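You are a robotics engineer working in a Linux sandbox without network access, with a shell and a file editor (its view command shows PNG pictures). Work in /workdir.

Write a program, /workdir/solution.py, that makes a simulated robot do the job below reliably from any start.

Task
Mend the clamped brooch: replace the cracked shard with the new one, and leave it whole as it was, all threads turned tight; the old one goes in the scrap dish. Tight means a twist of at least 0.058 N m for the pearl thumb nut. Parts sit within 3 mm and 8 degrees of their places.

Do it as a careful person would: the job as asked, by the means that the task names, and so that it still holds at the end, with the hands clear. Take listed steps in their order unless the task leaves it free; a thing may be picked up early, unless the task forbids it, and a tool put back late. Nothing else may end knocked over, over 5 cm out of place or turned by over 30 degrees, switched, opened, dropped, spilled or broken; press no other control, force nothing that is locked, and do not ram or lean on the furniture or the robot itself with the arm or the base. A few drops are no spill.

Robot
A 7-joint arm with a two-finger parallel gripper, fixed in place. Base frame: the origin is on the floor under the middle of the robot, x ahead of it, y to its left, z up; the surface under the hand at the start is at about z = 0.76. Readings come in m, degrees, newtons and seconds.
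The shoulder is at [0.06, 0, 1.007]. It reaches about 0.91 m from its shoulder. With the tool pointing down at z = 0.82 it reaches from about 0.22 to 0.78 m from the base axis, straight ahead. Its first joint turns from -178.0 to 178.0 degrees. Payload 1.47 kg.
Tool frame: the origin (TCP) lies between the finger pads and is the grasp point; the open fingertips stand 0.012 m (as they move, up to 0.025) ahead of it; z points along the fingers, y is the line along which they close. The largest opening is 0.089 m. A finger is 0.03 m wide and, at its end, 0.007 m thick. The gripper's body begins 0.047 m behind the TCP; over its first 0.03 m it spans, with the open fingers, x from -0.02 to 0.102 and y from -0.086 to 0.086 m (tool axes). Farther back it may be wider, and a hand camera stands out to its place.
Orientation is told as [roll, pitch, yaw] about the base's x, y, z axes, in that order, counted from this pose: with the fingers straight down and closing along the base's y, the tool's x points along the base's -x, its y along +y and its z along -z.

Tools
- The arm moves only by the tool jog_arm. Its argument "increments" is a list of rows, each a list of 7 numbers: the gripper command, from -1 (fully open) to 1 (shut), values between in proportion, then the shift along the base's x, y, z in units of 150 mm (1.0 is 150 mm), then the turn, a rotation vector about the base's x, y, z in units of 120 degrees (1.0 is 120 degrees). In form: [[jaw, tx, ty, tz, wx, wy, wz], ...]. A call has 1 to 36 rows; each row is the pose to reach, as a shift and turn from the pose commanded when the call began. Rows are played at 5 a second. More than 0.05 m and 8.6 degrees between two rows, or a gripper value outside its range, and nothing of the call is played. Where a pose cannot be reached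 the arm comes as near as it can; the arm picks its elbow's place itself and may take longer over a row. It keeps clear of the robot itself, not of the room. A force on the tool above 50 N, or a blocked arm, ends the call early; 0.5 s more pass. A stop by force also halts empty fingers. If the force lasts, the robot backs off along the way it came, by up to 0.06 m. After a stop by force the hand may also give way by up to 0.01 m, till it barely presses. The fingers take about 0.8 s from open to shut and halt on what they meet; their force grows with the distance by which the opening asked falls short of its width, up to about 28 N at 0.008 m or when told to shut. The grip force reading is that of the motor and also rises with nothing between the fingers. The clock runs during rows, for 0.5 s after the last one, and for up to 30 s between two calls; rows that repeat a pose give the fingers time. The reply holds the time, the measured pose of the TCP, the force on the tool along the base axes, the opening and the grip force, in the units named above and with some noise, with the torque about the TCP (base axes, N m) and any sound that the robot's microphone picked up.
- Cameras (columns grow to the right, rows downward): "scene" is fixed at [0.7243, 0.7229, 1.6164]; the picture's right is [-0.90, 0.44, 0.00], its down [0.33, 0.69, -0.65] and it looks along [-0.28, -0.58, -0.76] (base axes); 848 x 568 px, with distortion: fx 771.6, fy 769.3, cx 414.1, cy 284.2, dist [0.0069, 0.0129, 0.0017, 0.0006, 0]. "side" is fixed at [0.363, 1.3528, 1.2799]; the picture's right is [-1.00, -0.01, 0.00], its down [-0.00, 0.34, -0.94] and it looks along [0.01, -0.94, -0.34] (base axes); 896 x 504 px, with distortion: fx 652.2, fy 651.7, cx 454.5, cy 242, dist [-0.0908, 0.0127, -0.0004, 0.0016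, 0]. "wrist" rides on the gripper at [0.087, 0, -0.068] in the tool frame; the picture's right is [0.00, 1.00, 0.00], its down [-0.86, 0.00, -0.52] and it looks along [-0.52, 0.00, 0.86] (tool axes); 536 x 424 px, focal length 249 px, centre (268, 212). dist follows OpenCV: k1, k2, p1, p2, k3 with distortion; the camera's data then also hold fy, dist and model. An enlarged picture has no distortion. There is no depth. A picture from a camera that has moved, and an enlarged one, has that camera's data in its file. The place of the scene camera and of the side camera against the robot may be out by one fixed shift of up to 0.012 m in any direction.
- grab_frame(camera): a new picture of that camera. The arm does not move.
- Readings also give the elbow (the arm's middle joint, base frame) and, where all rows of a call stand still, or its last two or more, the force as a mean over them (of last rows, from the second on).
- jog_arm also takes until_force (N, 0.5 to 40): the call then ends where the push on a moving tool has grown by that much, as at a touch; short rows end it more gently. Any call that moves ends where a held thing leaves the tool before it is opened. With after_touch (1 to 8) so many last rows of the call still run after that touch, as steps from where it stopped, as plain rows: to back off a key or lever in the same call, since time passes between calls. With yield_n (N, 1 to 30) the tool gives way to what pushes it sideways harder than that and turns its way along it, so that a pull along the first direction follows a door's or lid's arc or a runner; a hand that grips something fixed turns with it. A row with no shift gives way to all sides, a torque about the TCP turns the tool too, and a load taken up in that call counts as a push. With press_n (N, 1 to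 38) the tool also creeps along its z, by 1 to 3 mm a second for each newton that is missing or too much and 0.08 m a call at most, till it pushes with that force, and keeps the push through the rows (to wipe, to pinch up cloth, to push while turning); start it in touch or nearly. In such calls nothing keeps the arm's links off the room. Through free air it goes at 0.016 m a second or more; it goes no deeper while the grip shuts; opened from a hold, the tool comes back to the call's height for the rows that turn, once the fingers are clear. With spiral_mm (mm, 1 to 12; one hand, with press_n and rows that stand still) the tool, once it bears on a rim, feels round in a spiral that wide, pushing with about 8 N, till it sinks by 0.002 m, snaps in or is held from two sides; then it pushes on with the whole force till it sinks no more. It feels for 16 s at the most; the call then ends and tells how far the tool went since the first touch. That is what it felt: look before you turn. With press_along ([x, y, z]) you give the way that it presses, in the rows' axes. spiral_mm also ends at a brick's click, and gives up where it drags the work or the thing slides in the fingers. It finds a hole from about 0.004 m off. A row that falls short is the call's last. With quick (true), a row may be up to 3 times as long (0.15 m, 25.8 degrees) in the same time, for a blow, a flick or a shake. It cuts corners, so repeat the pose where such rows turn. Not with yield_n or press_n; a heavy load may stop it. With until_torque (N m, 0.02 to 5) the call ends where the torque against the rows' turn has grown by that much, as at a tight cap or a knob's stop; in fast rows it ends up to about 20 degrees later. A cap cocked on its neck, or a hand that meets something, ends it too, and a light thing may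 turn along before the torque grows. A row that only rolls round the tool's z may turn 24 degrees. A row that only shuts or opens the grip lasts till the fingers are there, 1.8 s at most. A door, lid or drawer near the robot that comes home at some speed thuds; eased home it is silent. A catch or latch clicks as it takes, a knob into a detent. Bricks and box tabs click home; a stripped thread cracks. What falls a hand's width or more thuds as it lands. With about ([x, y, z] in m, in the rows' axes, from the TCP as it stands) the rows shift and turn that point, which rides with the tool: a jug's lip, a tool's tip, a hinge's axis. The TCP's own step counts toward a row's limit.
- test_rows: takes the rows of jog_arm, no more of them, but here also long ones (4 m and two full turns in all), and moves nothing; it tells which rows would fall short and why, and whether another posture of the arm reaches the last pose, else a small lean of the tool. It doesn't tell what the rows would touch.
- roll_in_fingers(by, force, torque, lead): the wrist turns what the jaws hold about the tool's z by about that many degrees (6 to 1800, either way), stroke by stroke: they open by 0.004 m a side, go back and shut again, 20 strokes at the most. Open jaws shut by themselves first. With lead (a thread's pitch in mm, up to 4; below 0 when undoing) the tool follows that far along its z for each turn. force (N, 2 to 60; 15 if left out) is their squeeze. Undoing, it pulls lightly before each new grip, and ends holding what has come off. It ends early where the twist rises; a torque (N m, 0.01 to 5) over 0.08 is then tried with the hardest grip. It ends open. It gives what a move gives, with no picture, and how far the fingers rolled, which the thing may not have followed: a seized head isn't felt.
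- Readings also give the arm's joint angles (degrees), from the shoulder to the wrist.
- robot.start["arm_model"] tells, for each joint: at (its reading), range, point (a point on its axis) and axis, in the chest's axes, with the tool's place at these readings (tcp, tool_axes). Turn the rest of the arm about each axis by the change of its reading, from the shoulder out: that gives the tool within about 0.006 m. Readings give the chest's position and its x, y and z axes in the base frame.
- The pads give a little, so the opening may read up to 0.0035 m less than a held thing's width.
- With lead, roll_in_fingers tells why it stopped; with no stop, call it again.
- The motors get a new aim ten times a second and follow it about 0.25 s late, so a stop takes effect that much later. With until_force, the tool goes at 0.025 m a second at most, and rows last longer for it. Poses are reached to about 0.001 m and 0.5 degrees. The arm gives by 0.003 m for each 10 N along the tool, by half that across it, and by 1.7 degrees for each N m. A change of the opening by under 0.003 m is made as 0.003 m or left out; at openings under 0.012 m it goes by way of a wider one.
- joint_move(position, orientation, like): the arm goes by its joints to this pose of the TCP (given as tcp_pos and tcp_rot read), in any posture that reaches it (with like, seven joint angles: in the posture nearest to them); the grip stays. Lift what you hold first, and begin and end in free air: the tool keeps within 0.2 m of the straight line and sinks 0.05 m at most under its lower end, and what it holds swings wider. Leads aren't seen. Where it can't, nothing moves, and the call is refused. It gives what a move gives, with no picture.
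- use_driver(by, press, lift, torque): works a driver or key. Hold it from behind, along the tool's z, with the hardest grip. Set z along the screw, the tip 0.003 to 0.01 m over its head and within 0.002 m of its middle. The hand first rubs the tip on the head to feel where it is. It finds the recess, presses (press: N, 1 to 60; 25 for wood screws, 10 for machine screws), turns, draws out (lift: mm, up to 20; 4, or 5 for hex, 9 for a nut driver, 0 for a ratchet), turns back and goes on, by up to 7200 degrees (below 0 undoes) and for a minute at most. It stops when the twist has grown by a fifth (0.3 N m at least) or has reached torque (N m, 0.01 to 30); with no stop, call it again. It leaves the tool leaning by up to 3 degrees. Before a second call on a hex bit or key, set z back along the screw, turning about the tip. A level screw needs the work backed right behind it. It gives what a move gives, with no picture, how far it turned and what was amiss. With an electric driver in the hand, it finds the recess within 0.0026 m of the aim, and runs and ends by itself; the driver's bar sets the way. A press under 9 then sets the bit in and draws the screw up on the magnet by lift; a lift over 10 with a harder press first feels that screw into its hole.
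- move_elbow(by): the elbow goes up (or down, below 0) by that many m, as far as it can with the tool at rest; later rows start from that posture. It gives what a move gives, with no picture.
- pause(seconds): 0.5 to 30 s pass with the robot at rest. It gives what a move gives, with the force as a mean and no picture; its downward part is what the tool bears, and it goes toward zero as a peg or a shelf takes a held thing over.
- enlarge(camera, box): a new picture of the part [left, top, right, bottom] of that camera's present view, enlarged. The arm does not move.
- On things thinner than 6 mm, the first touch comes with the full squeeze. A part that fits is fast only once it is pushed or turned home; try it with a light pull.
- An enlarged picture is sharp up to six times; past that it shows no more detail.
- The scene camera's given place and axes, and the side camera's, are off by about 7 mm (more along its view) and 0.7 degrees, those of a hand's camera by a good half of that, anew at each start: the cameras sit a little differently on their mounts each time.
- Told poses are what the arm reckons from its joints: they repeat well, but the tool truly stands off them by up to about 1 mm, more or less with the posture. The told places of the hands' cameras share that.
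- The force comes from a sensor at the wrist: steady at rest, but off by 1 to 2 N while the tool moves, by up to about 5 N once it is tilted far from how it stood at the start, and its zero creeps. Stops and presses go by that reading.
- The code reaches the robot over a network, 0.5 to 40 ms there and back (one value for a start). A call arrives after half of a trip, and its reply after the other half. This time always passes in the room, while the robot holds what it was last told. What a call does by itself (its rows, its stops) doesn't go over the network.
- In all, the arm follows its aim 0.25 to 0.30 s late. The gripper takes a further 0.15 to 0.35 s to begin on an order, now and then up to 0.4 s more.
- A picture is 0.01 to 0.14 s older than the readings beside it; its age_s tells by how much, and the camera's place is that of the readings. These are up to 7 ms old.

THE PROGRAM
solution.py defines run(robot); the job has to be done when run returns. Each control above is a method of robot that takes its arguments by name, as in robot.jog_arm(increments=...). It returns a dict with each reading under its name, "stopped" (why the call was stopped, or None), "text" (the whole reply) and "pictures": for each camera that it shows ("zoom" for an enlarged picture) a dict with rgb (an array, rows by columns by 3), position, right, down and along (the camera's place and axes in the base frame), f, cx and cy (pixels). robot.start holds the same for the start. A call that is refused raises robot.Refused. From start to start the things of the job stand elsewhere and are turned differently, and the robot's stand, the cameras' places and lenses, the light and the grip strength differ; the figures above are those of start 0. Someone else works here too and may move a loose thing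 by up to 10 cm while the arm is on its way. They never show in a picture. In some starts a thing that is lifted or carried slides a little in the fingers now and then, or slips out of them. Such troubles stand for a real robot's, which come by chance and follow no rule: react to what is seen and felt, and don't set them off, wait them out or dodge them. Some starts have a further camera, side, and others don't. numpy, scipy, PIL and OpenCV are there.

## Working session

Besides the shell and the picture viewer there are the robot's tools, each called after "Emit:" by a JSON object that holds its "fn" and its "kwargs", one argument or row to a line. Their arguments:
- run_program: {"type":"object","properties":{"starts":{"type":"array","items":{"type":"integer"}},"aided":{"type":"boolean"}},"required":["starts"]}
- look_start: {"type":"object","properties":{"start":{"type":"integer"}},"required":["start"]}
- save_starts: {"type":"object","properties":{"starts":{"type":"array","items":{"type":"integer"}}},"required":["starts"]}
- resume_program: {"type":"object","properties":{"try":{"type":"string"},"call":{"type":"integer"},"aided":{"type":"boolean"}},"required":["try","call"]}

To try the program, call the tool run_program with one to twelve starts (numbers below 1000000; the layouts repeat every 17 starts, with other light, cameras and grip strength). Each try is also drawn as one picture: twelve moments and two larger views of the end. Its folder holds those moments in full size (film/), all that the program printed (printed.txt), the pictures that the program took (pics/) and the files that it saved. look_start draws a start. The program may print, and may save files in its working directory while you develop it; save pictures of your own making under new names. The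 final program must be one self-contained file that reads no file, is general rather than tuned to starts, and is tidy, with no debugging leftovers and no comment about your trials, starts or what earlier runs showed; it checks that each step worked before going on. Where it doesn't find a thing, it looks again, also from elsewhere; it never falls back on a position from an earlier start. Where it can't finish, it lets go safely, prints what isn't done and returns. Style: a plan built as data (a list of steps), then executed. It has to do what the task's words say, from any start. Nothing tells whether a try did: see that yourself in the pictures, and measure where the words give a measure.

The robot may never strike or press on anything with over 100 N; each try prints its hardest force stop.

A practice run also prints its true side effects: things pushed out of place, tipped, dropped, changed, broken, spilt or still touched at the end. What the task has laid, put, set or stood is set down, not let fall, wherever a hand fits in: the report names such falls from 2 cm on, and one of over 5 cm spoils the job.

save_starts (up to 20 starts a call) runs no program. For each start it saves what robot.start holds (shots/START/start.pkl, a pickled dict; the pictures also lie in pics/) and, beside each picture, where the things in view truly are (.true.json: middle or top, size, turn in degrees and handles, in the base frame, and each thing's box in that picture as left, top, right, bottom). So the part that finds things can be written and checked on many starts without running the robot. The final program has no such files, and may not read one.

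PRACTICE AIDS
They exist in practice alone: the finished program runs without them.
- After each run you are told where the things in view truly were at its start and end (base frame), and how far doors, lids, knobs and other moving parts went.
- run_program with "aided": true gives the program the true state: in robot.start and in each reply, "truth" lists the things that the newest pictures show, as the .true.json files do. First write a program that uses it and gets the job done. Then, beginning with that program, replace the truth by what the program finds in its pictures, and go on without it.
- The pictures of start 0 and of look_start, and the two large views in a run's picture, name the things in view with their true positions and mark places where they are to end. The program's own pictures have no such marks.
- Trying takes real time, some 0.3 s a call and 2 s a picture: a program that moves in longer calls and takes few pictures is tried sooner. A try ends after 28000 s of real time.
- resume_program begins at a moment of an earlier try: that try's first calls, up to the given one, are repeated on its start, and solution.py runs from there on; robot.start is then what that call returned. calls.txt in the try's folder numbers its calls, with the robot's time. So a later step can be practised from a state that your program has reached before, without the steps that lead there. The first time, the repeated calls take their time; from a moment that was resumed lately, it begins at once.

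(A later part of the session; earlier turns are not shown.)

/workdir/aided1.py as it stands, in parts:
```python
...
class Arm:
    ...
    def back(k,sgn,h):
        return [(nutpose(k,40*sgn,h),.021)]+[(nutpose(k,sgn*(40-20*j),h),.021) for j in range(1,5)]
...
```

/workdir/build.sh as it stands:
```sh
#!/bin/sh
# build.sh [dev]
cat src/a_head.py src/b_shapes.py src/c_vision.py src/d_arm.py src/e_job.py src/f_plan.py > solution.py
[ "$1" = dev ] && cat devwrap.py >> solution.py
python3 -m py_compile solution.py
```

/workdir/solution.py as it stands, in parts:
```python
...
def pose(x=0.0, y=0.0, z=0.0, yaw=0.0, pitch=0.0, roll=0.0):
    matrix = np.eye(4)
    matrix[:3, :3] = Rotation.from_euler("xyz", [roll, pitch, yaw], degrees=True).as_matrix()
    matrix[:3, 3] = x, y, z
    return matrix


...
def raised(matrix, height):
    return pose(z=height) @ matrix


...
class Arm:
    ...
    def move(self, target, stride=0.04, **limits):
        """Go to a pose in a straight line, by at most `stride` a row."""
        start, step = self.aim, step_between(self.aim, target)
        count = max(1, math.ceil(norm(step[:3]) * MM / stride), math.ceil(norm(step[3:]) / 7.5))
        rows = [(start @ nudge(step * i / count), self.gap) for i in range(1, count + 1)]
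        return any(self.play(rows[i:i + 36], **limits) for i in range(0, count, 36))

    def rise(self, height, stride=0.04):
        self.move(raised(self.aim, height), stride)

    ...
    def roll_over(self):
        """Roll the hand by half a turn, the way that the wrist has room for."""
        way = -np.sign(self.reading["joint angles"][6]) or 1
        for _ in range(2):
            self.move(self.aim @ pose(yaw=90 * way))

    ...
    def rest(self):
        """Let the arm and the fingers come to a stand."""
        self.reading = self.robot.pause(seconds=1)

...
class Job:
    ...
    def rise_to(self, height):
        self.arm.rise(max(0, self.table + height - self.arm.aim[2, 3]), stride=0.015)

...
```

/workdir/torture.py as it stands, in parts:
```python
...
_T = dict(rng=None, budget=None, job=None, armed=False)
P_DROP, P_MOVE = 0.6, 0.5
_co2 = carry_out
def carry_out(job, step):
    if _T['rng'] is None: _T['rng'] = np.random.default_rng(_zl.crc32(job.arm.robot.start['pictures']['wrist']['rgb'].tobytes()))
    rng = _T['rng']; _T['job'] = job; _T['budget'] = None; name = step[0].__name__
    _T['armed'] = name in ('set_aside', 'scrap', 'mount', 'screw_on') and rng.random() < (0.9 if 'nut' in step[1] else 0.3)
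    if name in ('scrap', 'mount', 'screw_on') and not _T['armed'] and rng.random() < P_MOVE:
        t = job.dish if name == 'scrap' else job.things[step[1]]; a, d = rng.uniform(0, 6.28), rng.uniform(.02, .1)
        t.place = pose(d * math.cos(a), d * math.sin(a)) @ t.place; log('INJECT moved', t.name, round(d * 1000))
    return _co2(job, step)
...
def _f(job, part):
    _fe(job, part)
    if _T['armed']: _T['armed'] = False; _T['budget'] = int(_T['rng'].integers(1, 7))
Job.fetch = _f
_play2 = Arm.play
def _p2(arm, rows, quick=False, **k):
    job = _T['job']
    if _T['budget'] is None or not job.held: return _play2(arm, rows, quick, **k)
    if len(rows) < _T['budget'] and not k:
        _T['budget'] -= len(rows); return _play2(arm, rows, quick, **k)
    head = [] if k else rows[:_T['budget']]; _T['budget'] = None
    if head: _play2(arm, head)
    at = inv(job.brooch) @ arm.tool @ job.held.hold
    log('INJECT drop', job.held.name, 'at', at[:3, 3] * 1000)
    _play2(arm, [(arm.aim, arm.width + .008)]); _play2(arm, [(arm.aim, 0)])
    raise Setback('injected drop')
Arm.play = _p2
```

```bash
cd /workdir && grep "UPTURNED\|SETBACK\|PINCH\|ROLL\|REACH\|SOUND\|r 0.015\|TRUTH\|SWING\|STEP" runs/038_start501/log.txt | sed 's/  */ /g' | cut -c1-170
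```

```text
 ROLL [-10.1, -18.9, -25.6, 138.7, 29.4, 86.6, -132.1] [-29.1, -16.9, -8.3, 138.3, 33.0, 89.6, 43.7] [0.0251, 0.0109, 1.3022]
 ROLL [-28.0, -17.0, -9.2, 138.2, 32.8, 89.5, 44.1] [-6.5, -19.4, -28.8, 138.8, 28.7, 86.1, -131.2] [0.0039, -0.0192, 1.2991]
UPTURNED new shard
STEP mount new shard after call 35 MB 125 459.9
 ANYHOW r 0.015 [0.88, 0.88, 0.87, 0.74, 0.59] [342.9 -44.6 761.4] yaw 85 tilt 179 n [ -1. 0.8 -100. ]
 TRUTH [([0.343, -0.044, 0.763], -95.0, 180), ([0.338, 0.494, 0.767], -88.0, 0), ([0.363, 0.296, 0.765], -75.0, 0)]
 PINCH at [ 0. 0.1 11.7] open 89 roll 0 turn 86 lay 1 room 5.4
 jog 66 533.0 19 [] z 97.9 e [-7. 25.2 0.2] F [-0.9, 0.3, -0.6] w 0.0545 0.1 REACH [-67.2, -63.8, 57.0, 166.9, 70.1, 73.1, -41.1]
 SWING from [-71.5, -70.1, 40.7, 156.3, 54.6, 89.5, -36.7]
 SWING to [20.7, 21.4, 31.6, 90.4, -11.7, 71.7, -35.7] None
 ROLL [-19.9, -17.7, -16.8, 138.5, 31.5, 88.3, -134.3] [-36.4, -16.6, -1.5, 137.8, 34.0, 90.9, 42.6] [0.032, 0.0189, 1.3029]
 ROLL [-34.7, -16.8, -3.1, 138.0, 33.9, 90.5, 42.8] [-16.2, -18.1, -20.1, 138.6, 30.7, 87.8, -133.3] [0.0121, -0.005, 1.301]
 ANYHOW r 0.015 [0.78, 0.77, 0.68, 0.68, 0.65] [350.5 -43.1 764.8] yaw 96 tilt 0 n [ 0.4 -0.1 100. ]
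 TRUTH [([0.35, -0.043, 0.763], -84.0, 0), ([0.338, 0.494, 0.767], -88.0, 0), ([0.363, 0.296, 0.765], -75.0, 0)]
 ROLL [-24.2, 16.6, -15.6, 112.4, 51.8, 106.6, -143.2] [-11.5, 18.3, -29.9, 112.0, 54.2, 109.7, 34.9] [0.1869, -0.0531, 1.271]
 ROLL [-11.4, 18.4, -30.1, 111.9, 54.3, 109.9, 34.8] [-25.2, 16.6, -14.5, 112.4, 51.7, 106.6, -143.0] [0.174, -0.068, 1.2729]
UPTURNED spoon
STEP mount spoon after call 153 MB 155 721.8
 ANYHOW r 0.015 [0.81, 0.81, 0.81, 0.81, 0.81] [459.3 9.1 761.3] yaw -90 tilt 172 n [-13.1 -1.5 -99.1]
 TRUTH [([0.46, 0.009, 0.765], 90.0, 171)]
 PINCH at [-15. -0. 0.3] open 27 roll 8 turn 0 lay 1 room 1.5
 ROLL [-29.2, 16.3, -10.0, 112.6, 50.8, 105.4, -142.4] [-19.0, 17.3, -21.4, 112.3, 52.8, 107.8, 36.1] [0.1802, -0.0619, 1.2719]
 ROLL [-17.4, 17.3, -23.1, 112.3, 53.0, 108.1, 36.0] [-30.2, 16.3, -9.0, 112.7, 50.8, 105.5, -142.4] [0.1698, -0.074, 1.274]
 ANYHOW r 0.015 [0.9, 0.9, 0.9, 0.83, 0.83] [458.4 3.1 768.3] yaw -90 tilt 2 n [ 0.7 -3.4 99.9]
 TRUTH [([0.458, 0.003, 0.764], 90.0, 2)]
 ROLL [9.8, -18.7, -38.4, 149.6, 48.9, 87.1, -135.7] [-6.3, -15.5, -23.0, 149.0, 51.6, 91.3, 41.2] [0.0258, -0.017, 1.3019]
 ROLL [-6.7, -15.6, -22.7, 149.1, 51.6, 91.4, 41.1] [11.0, -19.0, -39.4, 149.7, 48.7, 86.8, -135.8] [0.0099, -0.044, 1.2971]
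UPTURNED leaf spray
STEP mount leaf spray after call 268 MB 171 990.4
 ANYHOW r 0.015 [0.75, 0.75, 0.75, 0.75, 0.75] [417.1 77.2 768.8] yaw 86 tilt 132 n [-74.5 5.5 -66.5]
 TRUTH [([0.416, 0.077, 0.767], 86.0, 132)]
 PINCH at [-0. 2.8 3.3] open 69 roll 0 turn -94 lay 18 room 12.5
 ROLL [1.9, -36.2, -7.4, 150.5, 27.3, 69.8, -104.8] [-32.4, -38.0, 20.6, 148.4, 41.5, 81.2, 61.5] [-0.0499, 0.0919, 1.268]
 ROLL [-30.8, -37.9, 19.3, 148.6, 40.9, 80.6, 62.0] [4.1, -36.3, -9.4, 150.5, 26.3, 69.5, -104.1] [-0.0712, -0.0181, 1.2739]
 ANYHOW r 0.015 [0.71, 0.7, 0.54, 0.52, 0.48] [348.4 87.3 765.2] yaw 175 tilt 0 n [ -0.6 -0.1 100. ]
 TRUTH [([0.348, 0.087, 0.766], -5.0, 0)]
STEP withdraw after call 355 MB 171 1222.3
```

```bash
cd /workdir && export OMP_NUM_THREADS=1 OPENBLAS_NUM_THREADS=1 && cp -r src src_038
python3 - <<'E'
s=open('/workdir/torture.py').read()
s=s.replace("(0.9 if 'nut' in step[1] else 0.3)","(0.1 if 'nut' in step[1] else 0.5)").replace("P_DROP, P_MOVE = 0.6, 0.5","P_DROP, P_MOVE = 0.6, 0.15")
s=s.replace("int(_T['rng'].integers(1, 7))","int(_T['rng'].integers(3, 8))")
s=s.replace("""    _play2(arm, [(arm.aim, arm.width + .008)]); _play2(arm, [(arm.aim, 0)])
""","""    back = arm.aim
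    if job.held.back:
        job.rise_to(0.17); arm.move(arm.aim @ pose(pitch=55)); arm.roll_over(); arm.rise(-0.04)
    _play2(arm, [(arm.aim, arm.width + .014)]); arm.rest(); _play2(arm, [(arm.aim, 0)])
    if job.held.back:
        job.rise_to(0.17); arm.roll_over(); arm.move(raised(back, arm.aim[2, 3] - back[2, 3]))
""")
open('/workdir/torture2.py','w').write(s)
E
./build.sh dev; cat torture2.py >> solution.py; python3 smoke.py | cut -c1-100
```

```text
set aside outer nut: the outer nut is not squarely between the fingers
set aside outer nut: the outer nut is nowhere to be seen
Not done: set aside outer nut, set aside inner nut, set aside leaf spray, set aside spoon, scrap cra
calls 81 looks 32
```

Emit:
{"fn": "run_program", "kwargs": {
  "starts": [521,522,523,524,525,529,530,531],
  "aided": true
}}

```text
start 521: the program ran to its end; ended at 1762 s after 627 calls; force stops 0; side effects: none; picture: runs/039_start521/film.png
truly, at the start (base frame, m): new shard middle [0.54, -0.02, 0.774], turned -131.0 degrees; jewelled spoon middle [0.626, -0.081, 0.798], turned -135.0 degrees; leaf spray middle [0.646, -0.061, 0.806], turned -135.0 degrees; pearl thumb nut middle [0.66, -0.047, 0.811], turned -135.0 degrees; pearl thumb nut middle [0.631, -0.076, 0.811], turned -135.0 degrees; cracked shard middle [0.646, -0.061, 0.793], turned -135.0 degrees; scrap dish top [0.646, 0.072, 0.764], turned -137.0 degrees; shard rest middle [0.54, -0.02, 0.765], turned -135.0 degrees; scrap dish middle [0.646, 0.072, 0.768], turned -137.0 degrees; wood blank middle [0.608, -0.24, 0.763], turned -139.0 degrees; wood blank middle [0.53, -0.318, 0.763], turned -132.0 degrees
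truly, at the end (base frame, m): new shard middle [0.646, -0.062, 0.793], turned -135.0 degrees; jewelled spoon middle [0.627, -0.081, 0.798], turned -135.0 degrees; leaf spray middle [0.741, -0.078, 0.767], turned -24.0 degrees; pearl thumb nut middle [0.434, -0.065, 0.768], turned -100.0 degrees; pearl thumb nut middle [0.377, -0.122, 0.768], turned -108.0 degrees; cracked shard middle [0.647, 0.072, 0.767], turned -138.0 degrees; scrap dish top [0.646, 0.072, 0.764], turned -137.0 degrees; polishing cloth middle [0.813, -0.12, 0.761], its own corners [[0.802, -0.02, 0.761], [0.715, -0.128, 0.761], [0.824, -0.214, 0.761], [0.91, -0.106, 0.761]], 96% lying open; scrap dish middle [0.646, 0.072, 0.768], turned -137.0 degrees; shard rest middle [0.54, -0.02, 0.765], turned -135.0 degrees; wood blank middle [0.608, -0.24, 0.763], turned -139.0 degrees; pliers middle [0.895, -0.233, 0.768], turned -130.0 degrees; dial middle [1.004, -0.269, 0.808], turned to 0.0 degrees (shut 0.0, open 355.0); wood blank middle [0.53, -0.318, 0.763], turned -132.0 degrees; kitchen timer middle [1.004, -0.269, 0.777], turned -125.0 degrees; sponge middle [0.615, -0.375, 0.776]
truly, parts that move: dial turns from 0 (shut) to 355 (open) degrees: 0 at the start, 0 to 0 on the way, 0 at the end; cement box flap turns from 0 (shut) to 150 (open) degrees: -0 at the start, -0 to -0 on the way, -0 at the end
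set aside inner nut: injected drop
set aside spoon: stopped in row 8: the held thing left the tool; the commanded pose is now the measured one
set aside spoon: stopped in row 8: the held thing left the tool; the commanded pose is now the measured one
mount new shard: the new shard slid in the fingers
mount leaf spray: injected drop
mount leaf spray: the leaf spray is nowhere to be seen
mount leaf spray: the leaf spray is nowhere to be seen
mount leaf spray: the leaf spray is nowhere to be seen
mount leaf spray: the leaf spray is nowhere to be seen
Not done: mount leaf spray, screw on inner nut, screw on outer nut, prove tight inner nut, prove tight outer nut, inspect

start 522: the program ran to its end; ended at 989 s after 411 calls; force stops 0; side effects: none; picture: runs/039_start522/film.png
truly, at the start (base frame, m): new shard middle [0.328, 0.431, 0.774], turned -101.0 degrees; jewelled spoon middle [0.45, 0.435, 0.798], turned -90.0 degrees; leaf spray middle [0.45, 0.463, 0.806], turned -90.0 degrees; pearl thumb nut middle [0.45, 0.483, 0.811], turned -90.0 degrees; pearl thumb nut middle [0.45, 0.443, 0.811], turned -90.0 degrees; cracked shard middle [0.45, 0.463, 0.793], turned -90.0 degrees; scrap dish top [0.319, 0.558, 0.764], turned -76.0 degrees; shard rest middle [0.328, 0.431, 0.765], turned -105.0 degrees; wood blank middle [0.55, 0.31, 0.763], turned -94.0 degrees; scrap dish middle [0.319, 0.558, 0.768], turned -76.0 degrees; wood blank middle [0.55, 0.2, 0.763], turned -87.0 degrees; sponge middle [0.65, 0.22, 0.776]
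truly, at the end (base frame, m): new shard middle [0.45, 0.463, 0.793], turned -90.0 degrees; jewelled spoon middle [0.48, 0.424, 0.773], turned 29.0 degrees; leaf spray middle [0.453, 0.23, 0.766], turned -90.0 degrees; pearl thumb nut middle [0.527, 0.405, 0.768], turned -75.0 degrees; pearl thumb nut middle [0.3, 0.318, 0.768], turned -71.0 degrees; cracked shard middle [0.318, 0.558, 0.767], turned -78.0 degrees; scrap dish top [0.319, 0.558, 0.764], turned -76.0 degrees; wood blank middle [0.55, 0.31, 0.763], turned -94.0 degrees; polishing cloth middle [0.61, 0.54, 0.761], its own corners [[0.532, 0.603, 0.761], [0.547, 0.471, 0.761], [0.684, 0.481, 0.761], [0.668, 0.618, 0.761]], 96% lying open; shard rest middle [0.328, 0.431, 0.765], turned -105.0 degrees; scrap dish middle [0.319, 0.558, 0.768], turned -76.0 degrees; pliers middle [0.748, 0.518, 0.768], turned -85.0 degrees; wood blank middle [0.55, 0.2, 0.763], turned -87.0 degrees; sponge middle [0.65, 0.22, 0.776]; glue brush middle [0.735, 0.28, 0.765], turned -82.0 degrees; dial middle [0.85, 0.57, 0.808], turned to 0.0 degrees (shut 0.0, open 355.0)
truly, parts that move: dial turns from 0 (shut) to 355 (open) degrees: 0 at the start, 0 to 0 on the way, 0 at the end; cement box flap turns from 0 (shut) to 150 (open) degrees: -0 at the start, -0 to -0 on the way, -0 at the end
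set aside spoon: injected drop
mount spoon: injected drop
mount spoon: the fingers missed the spoon
mount spoon: the fingers missed the spoon
mount spoon: the fingers missed the spoon
mount spoon: the fingers missed the spoon
Not done: mount spoon, mount leaf spray, screw on inner nut, screw on outer nut, prove tight inner nut, prove tight outer nut, inspect

start 523: the program ran to its end; ended at 1254 s after 586 calls; force stops 0; side effects: none; picture: runs/039_start523/film.png
truly, at the start (base frame, m): new shard middle [0.372, 0.333, 0.774], turned -78.0 degrees; jewelled spoon middle [0.45, 0.385, 0.798], turned -90.0 degrees; leaf spray middle [0.45, 0.413, 0.806], turned -90.0 degrees; pearl thumb nut middle [0.45, 0.433, 0.811], turned -90.0 degrees; pearl thumb nut middle [0.45, 0.393, 0.811], turned -90.0 degrees; cracked shard middle [0.45, 0.413, 0.793], turned -90.0 degrees; scrap dish top [0.338, 0.515, 0.764], turned -72.0 degrees; shard rest middle [0.372, 0.333, 0.765], turned -82.0 degrees; scrap dish middle [0.338, 0.515, 0.768], turned -72.0 degrees; wood blank middle [0.55, 0.26, 0.763], turned -94.0 degrees; polishing cloth middle [0.61, 0.49, 0.761], its own corners [[0.532, 0.553, 0.761], [0.546, 0.415, 0.761], [0.684, 0.431, 0.761], [0.668, 0.568, 0.761]], 96% lying open
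truly, at the end (base frame, m): new shard middle [0.451, 0.413, 0.793], turned 90.0 degrees; jewelled spoon middle [0.451, 0.386, 0.798], turned -90.0 degrees; leaf spray middle [0.407, 0.349, 0.766], turned 93.0 degrees; pearl thumb nut middle [0.53, 0.358, 0.768], turned -58.0 degrees; pearl thumb nut middle [0.299, 0.389, 0.768], turned -54.0 degrees; cracked shard middle [0.338, 0.515, 0.767], turned -73.0 degrees; scrap dish top [0.338, 0.515, 0.764], turned -72.0 degrees; shard rest middle [0.373, 0.336, 0.765], turned -82.0 degrees; scrap dish middle [0.338, 0.515, 0.768], turned -72.0 degrees; wood blank middle [0.55, 0.26, 0.763], turned -94.0 degrees; wood blank middle [0.55, 0.15, 0.763], turned -87.0 degrees; polishing cloth middle [0.61, 0.49, 0.761], its own corners [[0.532, 0.553, 0.761], [0.546, 0.415, 0.761], [0.684, 0.431, 0.761], [0.668, 0.568, 0.761]], 96% lying open; sponge middle [0.65, 0.17, 0.776]; glue brush middle [0.735, 0.23, 0.765], turned -82.0 degrees; pliers middle [0.748, 0.468, 0.768], turned -85.0 degrees
truly, parts that move: dial turns from 0 (shut) to 355 (open) degrees: 0 at the start, 0 to 0 on the way, 0 at the end; cement box flap turns from 0 (shut) to 150 (open) degrees: -0 at the start, -0 to -0 on the way, -0 at the end
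scrap cracked shard: injected drop
mount new shard: injected drop
mount new shard: the new shard slid in the fingers
mount new shard: the new shard slid in the fingers
mount spoon: injected drop
mount leaf spray: stopped in row 9: the held thing left the tool; the commanded pose is now the measured one
mount leaf spray: injected drop
mount leaf spray: the fingers met something above the leaf spray
mount leaf spray: the fingers met something above the leaf spray
mount leaf spray: the fingers met something above the leaf spray
Not done: mount leaf spray, screw on inner nut, screw on outer nut, prove tight inner nut, prove tight outer nut, inspect

start 524: the program ran to its end; ended at 663 s after 261 calls; force stops 0; side effects: none; picture: runs/039_start524/film.png
truly, at the start (base frame, m): new shard middle [0.287, 0.445, 0.774], turned -70.0 degrees; jewelled spoon middle [0.4, 0.485, 0.798], turned -90.0 degrees; leaf spray middle [0.4, 0.513, 0.806], turned -90.0 degrees; pearl thumb nut middle [0.4, 0.533, 0.811], turned -90.0 degrees; pearl thumb nut middle [0.4, 0.493, 0.811], turned -90.0 degrees; cracked shard middle [0.4, 0.513, 0.793], turned -90.0 degrees; scrap dish top [0.304, 0.605, 0.764], turned -81.0 degrees; wood blank middle [0.5, 0.25, 0.763], turned -87.0 degrees; sponge middle [0.6, 0.27, 0.776]; wood blank middle [0.5, 0.36, 0.763], turned -94.0 degrees; cement box flap middle [0.67, 0.096, 0.771], turned to -0.0 degrees (shut 0.0, open 150.0); shard rest middle [0.287, 0.445, 0.765], turned -74.0 degrees
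truly, at the end (base frame, m): new shard middle [0.287, 0.445, 0.774], turned -70.0 degrees; jewelled spoon middle [0.379, 0.347, 0.765], turned 114.0 degrees; leaf spray middle [0.423, 0.289, 0.766], turned -78.0 degrees; pearl thumb nut middle [0.276, 0.334, 0.768], turned -55.0 degrees; pearl thumb nut middle [0.484, 0.462, 0.768], turned -56.0 degrees; cracked shard middle [0.4, 0.513, 0.793], turned -90.0 degrees; scrap dish top [0.304, 0.605, 0.764], turned -81.0 degrees; shard rest middle [0.287, 0.445, 0.765], turned -74.0 degrees; wood blank middle [0.5, 0.36, 0.763], turned -94.0 degrees; wood blank middle [0.5, 0.25, 0.763], turned -87.0 degrees; sponge middle [0.6, 0.27, 0.776]; scrap dish middle [0.304, 0.605, 0.768], turned -81.0 degrees; polishing cloth middle [0.56, 0.59, 0.761], its own corners [[0.482, 0.653, 0.761], [0.496, 0.515, 0.761], [0.634, 0.531, 0.761], [0.618, 0.668, 0.761]], 96% lying open; glue brush middle [0.685, 0.33, 0.765], turned -82.0 degrees; pliers middle [0.698, 0.568, 0.768], turned -85.0 degrees; cement box flap middle [0.67, 0.096, 0.771], turned to -0.0 degrees (shut 0.0, open 150.0)
truly, parts that move: cement box flap turns from 0 (shut) to 150 (open) degrees: -0 at the start, -0 to -0 on the way, -0 at the end; dial turns from 0 (shut) to 355 (open) degrees: 0 at the start, 0 to 0 on the way, 0 at the end
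set aside spoon: injected drop
set aside spoon: the fingers missed the spoon
set aside spoon: the fingers missed the spoon
set aside spoon: the fingers missed the spoon
set aside spoon: the fingers missed the spoon
Not done: set aside spoon, scrap cracked shard, mount new shard, mount spoon, mount leaf spray, screw on inner nut, screw on outer nut, prove tight inner nut, prove tight outer nut, inspect

start 525: the program ran to its end; ended at 1104 s after 471 calls; force stops 0; side effects: none; picture: runs/039_start525/film.png
truly, at the start (base frame, m): new shard middle [0.414, 0.315, 0.774], turned -105.0 degrees; jewelled spoon middle [0.5, 0.385, 0.798], turned -90.0 degrees; leaf spray middle [0.5, 0.413, 0.806], turned -90.0 degrees; pearl thumb nut middle [0.5, 0.433, 0.811], turned -90.0 degrees; pearl thumb nut middle [0.5, 0.393, 0.811], turned -90.0 degrees; cracked shard middle [0.5, 0.413, 0.793], turned -90.0 degrees; scrap dish top [0.402, 0.509, 0.764], turned -82.0 degrees; scrap dish middle [0.402, 0.509, 0.768], turned -82.0 degrees; shard rest middle [0.414, 0.315, 0.765], turned -109.0 degrees
truly, at the end (base frame, m): new shard middle [0.501, 0.413, 0.793], turned -90.0 degrees; jewelled spoon middle [0.5, 0.385, 0.798], turned -90.0 degrees; leaf spray middle [0.501, 0.413, 0.806], turned -90.0 degrees; pearl thumb nut middle [0.5, 0.433, 0.811], turned -33.0 degrees; pearl thumb nut middle [0.5, 0.393, 0.811], turned -28.0 degrees; cracked shard middle [0.402, 0.508, 0.767], turned -85.0 degrees; scrap dish top [0.402, 0.509, 0.764], turned -82.0 degrees; shard rest middle [0.413, 0.315, 0.765], turned -109.0 degrees; scrap dish middle [0.402, 0.509, 0.768], turned -82.0 degrees; polishing cloth middle [0.66, 0.49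, 0.761], its own corners [[0.582, 0.553, 0.761], [0.596, 0.415, 0.761], [0.734, 0.431, 0.761], [0.718, 0.568, 0.761]], 96% lying open; wood blank middle [0.6, 0.26, 0.763], turned -94.0 degrees; wood blank middle [0.6, 0.15, 0.763], turned -87.0 degrees; pliers middle [0.798, 0.468, 0.768], turned -85.0 degrees; sponge middle [0.7, 0.17, 0.776]; glue brush middle [0.785, 0.23, 0.765], turned -82.0 degrees; dial middle [0.9, 0.52, 0.808], turned to 0.0 degrees (shut 0.0, open 355.0)
truly, parts that move: dial turns from 0 (shut) to 355 (open) degrees: 0 at the start, 0 to 0 on the way, 0 at the end; cement box flap turns from 0 (shut) to 150 (open) degrees: -0 at the start, -0 to -0 on the way, -0 at the end
set aside spoon: injected drop
set aside spoon: the fingers met something above the spoon
The brooch is mended.

start 529: the program ran to its end; ended at 1335 s after 592 calls; force stops 0; side effects: none; picture: runs/039_start529/film.png
truly, at the start (base frame, m): new shard middle [0.298, 0.444, 0.774], turned -93.0 degrees; jewelled spoon middle [0.45, 0.485, 0.798], turned -90.0 degrees; leaf spray middle [0.45, 0.513, 0.806], turned -90.0 degrees; pearl thumb nut middle [0.45, 0.533, 0.811], turned -90.0 degrees; pearl thumb nut middle [0.45, 0.493, 0.811], turned -90.0 degrees; cracked shard middle [0.45, 0.513, 0.793], turned -90.0 degrees; scrap dish top [0.378, 0.608, 0.764], turned -40.0 degrees; shard rest middle [0.298, 0.444, 0.765], turned -97.0 degrees
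truly, at the end (base frame, m): new shard middle [0.451, 0.513, 0.793], turned -90.0 degrees; jewelled spoon middle [0.45, 0.485, 0.798], turned -90.0 degrees; leaf spray middle [0.45, 0.513, 0.806], turned -91.0 degrees; pearl thumb nut middle [0.45, 0.533, 0.811], turned -35.0 degrees; pearl thumb nut middle [0.45, 0.493, 0.811], turned -23.0 degrees; cracked shard middle [0.373, 0.613, 0.767], turned -54.0 degrees; scrap dish top [0.378, 0.608, 0.764], turned -40.0 degrees; scrap dish middle [0.378, 0.608, 0.768], turned -40.0 degrees; shard rest middle [0.297, 0.444, 0.765], turned -97.0 degrees; polishing cloth middle [0.61, 0.59, 0.761], its own corners [[0.532, 0.653, 0.761], [0.546, 0.515, 0.761], [0.684, 0.531, 0.761], [0.668, 0.668, 0.761]], 96% lying open; wood blank middle [0.55, 0.36, 0.763], turned -94.0 degrees; wood blank middle [0.55, 0.25, 0.763], turned -87.0 degrees; pliers middle [0.748, 0.568, 0.768], turned -85.0 degrees; sponge middle [0.65, 0.27, 0.776]; glue brush middle [0.735, 0.33, 0.765], turned -82.0 degrees; dial middle [0.85, 0.62, 0.808], turned to 0.0 degrees (shut 0.0, open 355.0)
truly, parts that move: dial turns from 0 (shut) to 355 (open) degrees: 0 at the start, 0 to 0 on the way, 0 at the end; cement box flap turns from 0 (shut) to 150 (open) degrees: -0 at the start, -0 to -0 on the way, -0 at the end
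set aside spoon: injected drop
set aside spoon: stopped in row 12: the held thing left the tool; the commanded pose is now the measured one
scrap cracked shard: stopped in row 2: the held thing left the tool; the commanded pose is now the measured one
mount new shard: injected drop
mount new shard: the arm cannot get there
inspect: the brooch does not look whole
inspect: the brooch does not look whole
inspect: the brooch does not look whole
inspect: the brooch does not look whole
inspect: the brooch does not look whole
Not done: inspect

start 530: the program ran to its end; ended at 1595 s after 498 calls; force stops 0; side effects: sb spray on the floor; picture: runs/039_start530/film.png
truly, at the start (base frame, m): new shard middle [0.283, 0.329, 0.774], turned -94.0 degrees; jewelled spoon middle [0.4, 0.435, 0.798], turned -90.0 degrees; leaf spray middle [0.4, 0.463, 0.806], turned -90.0 degrees; pearl thumb nut middle [0.4, 0.483, 0.811], turned -90.0 degrees; pearl thumb nut middle [0.4, 0.443, 0.811], turned -90.0 degrees; cracked shard middle [0.4, 0.463, 0.793], turned -90.0 degrees; scrap dish top [0.286, 0.557, 0.764], turned -104.0 degrees; shard rest middle [0.283, 0.329, 0.765], turned -98.0 degrees
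truly, at the end (base frame, m): new shard middle [0.283, 0.329, 0.774], turned -94.0 degrees; jewelled spoon middle [0.4, 0.435, 0.798], turned -90.0 degrees; leaf spray middle [0.145, 0.393, 0.006], turned 140.0 degrees; pearl thumb nut middle [0.474, 0.414, 0.768], turned -56.0 degrees; pearl thumb nut middle [0.53, 0.407, 0.768], turned -55.0 degrees; cracked shard middle [0.4, 0.463, 0.793], turned -90.0 degrees; scrap dish top [0.286, 0.557, 0.764], turned -104.0 degrees; polishing cloth middle [0.56, 0.54, 0.761], its own corners [[0.482, 0.603, 0.761], [0.496, 0.465, 0.761], [0.634, 0.481, 0.761], [0.618, 0.618, 0.761]], 96% lying open; scrap dish middle [0.286, 0.557, 0.768], turned -104.0 degrees; wood blank middle [0.5, 0.31, 0.763], turned -94.0 degrees; pliers middle [0.698, 0.518, 0.768], turned -85.0 degrees; shard rest middle [0.283, 0.329, 0.765], turned -98.0 degrees; dial middle [0.8, 0.57, 0.808], turned to 0.0 degrees (shut 0.0, open 355.0); wood blank middle [0.5, 0.2, 0.763], turned -87.0 degrees; sponge middle [0.6, 0.22, 0.776]; kitchen timer middle [0.8, 0.57, 0.777], turned -80.0 degrees
truly, parts that move: dial turns from 0 (shut) to 355 (open) degrees: 0 at the start, 0 to 0 on the way, 0 at the end; cement box flap turns from 0 (shut) to 150 (open) degrees: -0 at the start, -0 to -0 on the way, -0 at the end
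set aside leaf spray: injected drop
set aside leaf spray: the leaf spray is nowhere to be seen
set aside leaf spray: the leaf spray is nowhere to be seen
set aside leaf spray: the leaf spray is nowhere to be seen
set aside leaf spray: the leaf spray is nowhere to be seen
Not done: set aside leaf spray, set aside spoon, scrap cracked shard, mount new shard, mount spoon, mount leaf spray, screw on inner nut, screw on outer nut, prove tight inner nut, prove tight outer nut, inspect

start 531: the program ran to its end; ended at 1443 s after 599 calls; force stops 0; side effects: none; picture: runs/039_start531/film.png
truly, at the start (base frame, m): new shard middle [0.261, 0.428, 0.774], turned -107.0 degrees; jewelled spoon middle [0.4, 0.435, 0.798], turned -90.0 degrees; leaf spray middle [0.4, 0.463, 0.806], turned -90.0 degrees; pearl thumb nut middle [0.4, 0.483, 0.811], turned -90.0 degrees; pearl thumb nut middle [0.4, 0.443, 0.811], turned -90.0 degrees; cracked shard middle [0.4, 0.463, 0.793], turned -90.0 degrees; scrap dish top [0.34, 0.562, 0.764], turned 67.0 degrees; shard rest middle [0.261, 0.428, 0.765], turned -111.0 degrees; scrap dish middle [0.34, 0.562, 0.768], turned 67.0 degrees; wood blank middle [0.5, 0.31, 0.763], turned -94.0 degrees; wood blank middle [0.5, 0.2, 0.763], turned -87.0 degrees; polishing cloth middle [0.56, 0.54, 0.761], its own corners [[0.482, 0.603, 0.761], [0.496, 0.465, 0.761], [0.634, 0.481, 0.761], [0.618, 0.618, 0.761]], 96% lying open
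truly, at the end (base frame, m): new shard middle [0.261, 0.428, 0.774], turned -107.0 degrees; jewelled spoon middle [0.316, 0.263, 0.764], turned -90.0 degrees; leaf spray middle [0.403, 0.234, 0.766], turned 90.0 degrees; pearl thumb nut middle [0.483, 0.41, 0.768], turned -56.0 degrees; pearl thumb nut middle [0.539, 0.402, 0.768], turned -54.0 degrees; cracked shard middle [0.387, 0.05, 0.779], turned 94.0 degrees; scrap dish top [0.408, 0.086, 0.764], turned -101.0 degrees; scrap dish middle [0.408, 0.086, 0.768], turned -101.0 degrees; wood blank middle [0.504, 0.204, 0.763], turned -85.0 degrees; cement box flap middle [0.67, 0.046, 0.771], turned to -0.0 degrees (shut 0.0, open 150.0); sponge middle [0.6, 0.22, 0.776]; paper sheet middle [0.63, -0.152, 0.76], its own corners [[0.491, 0.025, 0.76], [0.491, -0.33, 0.76], [0.77, -0.33, 0.76], [0.77, 0.025, 0.76]], 100% lying open; wood blank middle [0.5, 0.31, 0.763], turned -94.0 degrees; cement box middle [0.717, 0.022, 0.783], turned -27.0 degrees; glue brush middle [0.685, 0.28, 0.765], turned -82.0 degrees
truly, parts that move: dial turns from 0 (shut) to 355 (open) degrees: 0 at the start, 0 to 0 on the way, 0 at the end; cement box flap turns from 0 (shut) to 150 (open) degrees: -0 at the start, -0 to -0 on the way, -0 at the end
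set aside leaf spray: injected drop
set aside spoon: injected drop
set aside spoon: stopped in row 1: the held thing left the tool; the commanded pose is now the measured one
set aside spoon: stopped in row 8: the held thing left the tool; the commanded pose is now the measured one
set aside spoon: stopped in row 7: the held thing left the tool; the commanded pose is now the measured one
scrap cracked shard: injected drop
scrap cracked shard: the cracked shard is not squarely between the fingers
scrap cracked shard: the fingers met something above the cracked shard
scrap cracked shard: the fingers met something above the cracked shard
scrap cracked shard: the fingers met something above the cracked shard
Not done: scrap cracked shard, mount new shard, mount spoon, mount leaf spray, screw on inner nut, screw on outer nut, prove tight inner nut, prove tight outer nut, inspect
```

```bash
cd /workdir && ls && wc -l src/*.py && cat build.sh summ.sh
```

```text
CAL.pkl
E0.pkl
P.pkl
__pycache__
aided1.py
b_plain.py
base.py
body_flip.py
body_flip2.py
body_flip3.py
build.sh
cal1.py
dev.py
devwrap.py
dropwrap.py
ed.py
ex1.py
fitshape.py
harness.py
head1.py
mem.py
mont.py
pics
runs
shots
show.py
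smoke.py
sol_dev_025.py
solution.py
src
src_027
src_033
src_034
src_038
start0
summ.sh
t1.py
t10.py
t11.py
t12.py
t13.py
t14.py
t15.py
t16.py
t17.py
t18.py
t19.py
t2.py
t20.py
t21.py
t22.py
t3.py
t4.py
t5.py
t6.py
t7.py
t8.py
t9.py
torture.py
torture2.py
v
vis0.py
   78 src/a_head.py
  176 src/b_shapes.py
  358 src/c_vision.py
  122 src/d_arm.py
  637 src/e_job.py
   55 src/f_plan.py
 1426 total
#!/bin/sh
# build.sh [dev]
cat src/a_head.py src/b_shapes.py src/c_vision.py src/d_arm.py src/e_job.py src/f_plan.py > solution.py
[ "$1" = dev ] && cat devwrap.py >> solution.py
python3 -m py_compile solution.py
#!/bin/sh
# summ.sh RUNPREFIX : setbacks and recoveries
for d in runs/$1*; do echo "== $d $(grep STEP $d/log.txt | tail -1 | awk '{print $(NF-1),"MB",$NF,"s"}')"; grep "INJECT\|SETBACK\|PINCH\|ROLL\|REACH\|SOUND\|r 0.015" $d/log.txt | grep -v "injected drop" | sed 's/  */ /g' | cut -c1-150; done
```

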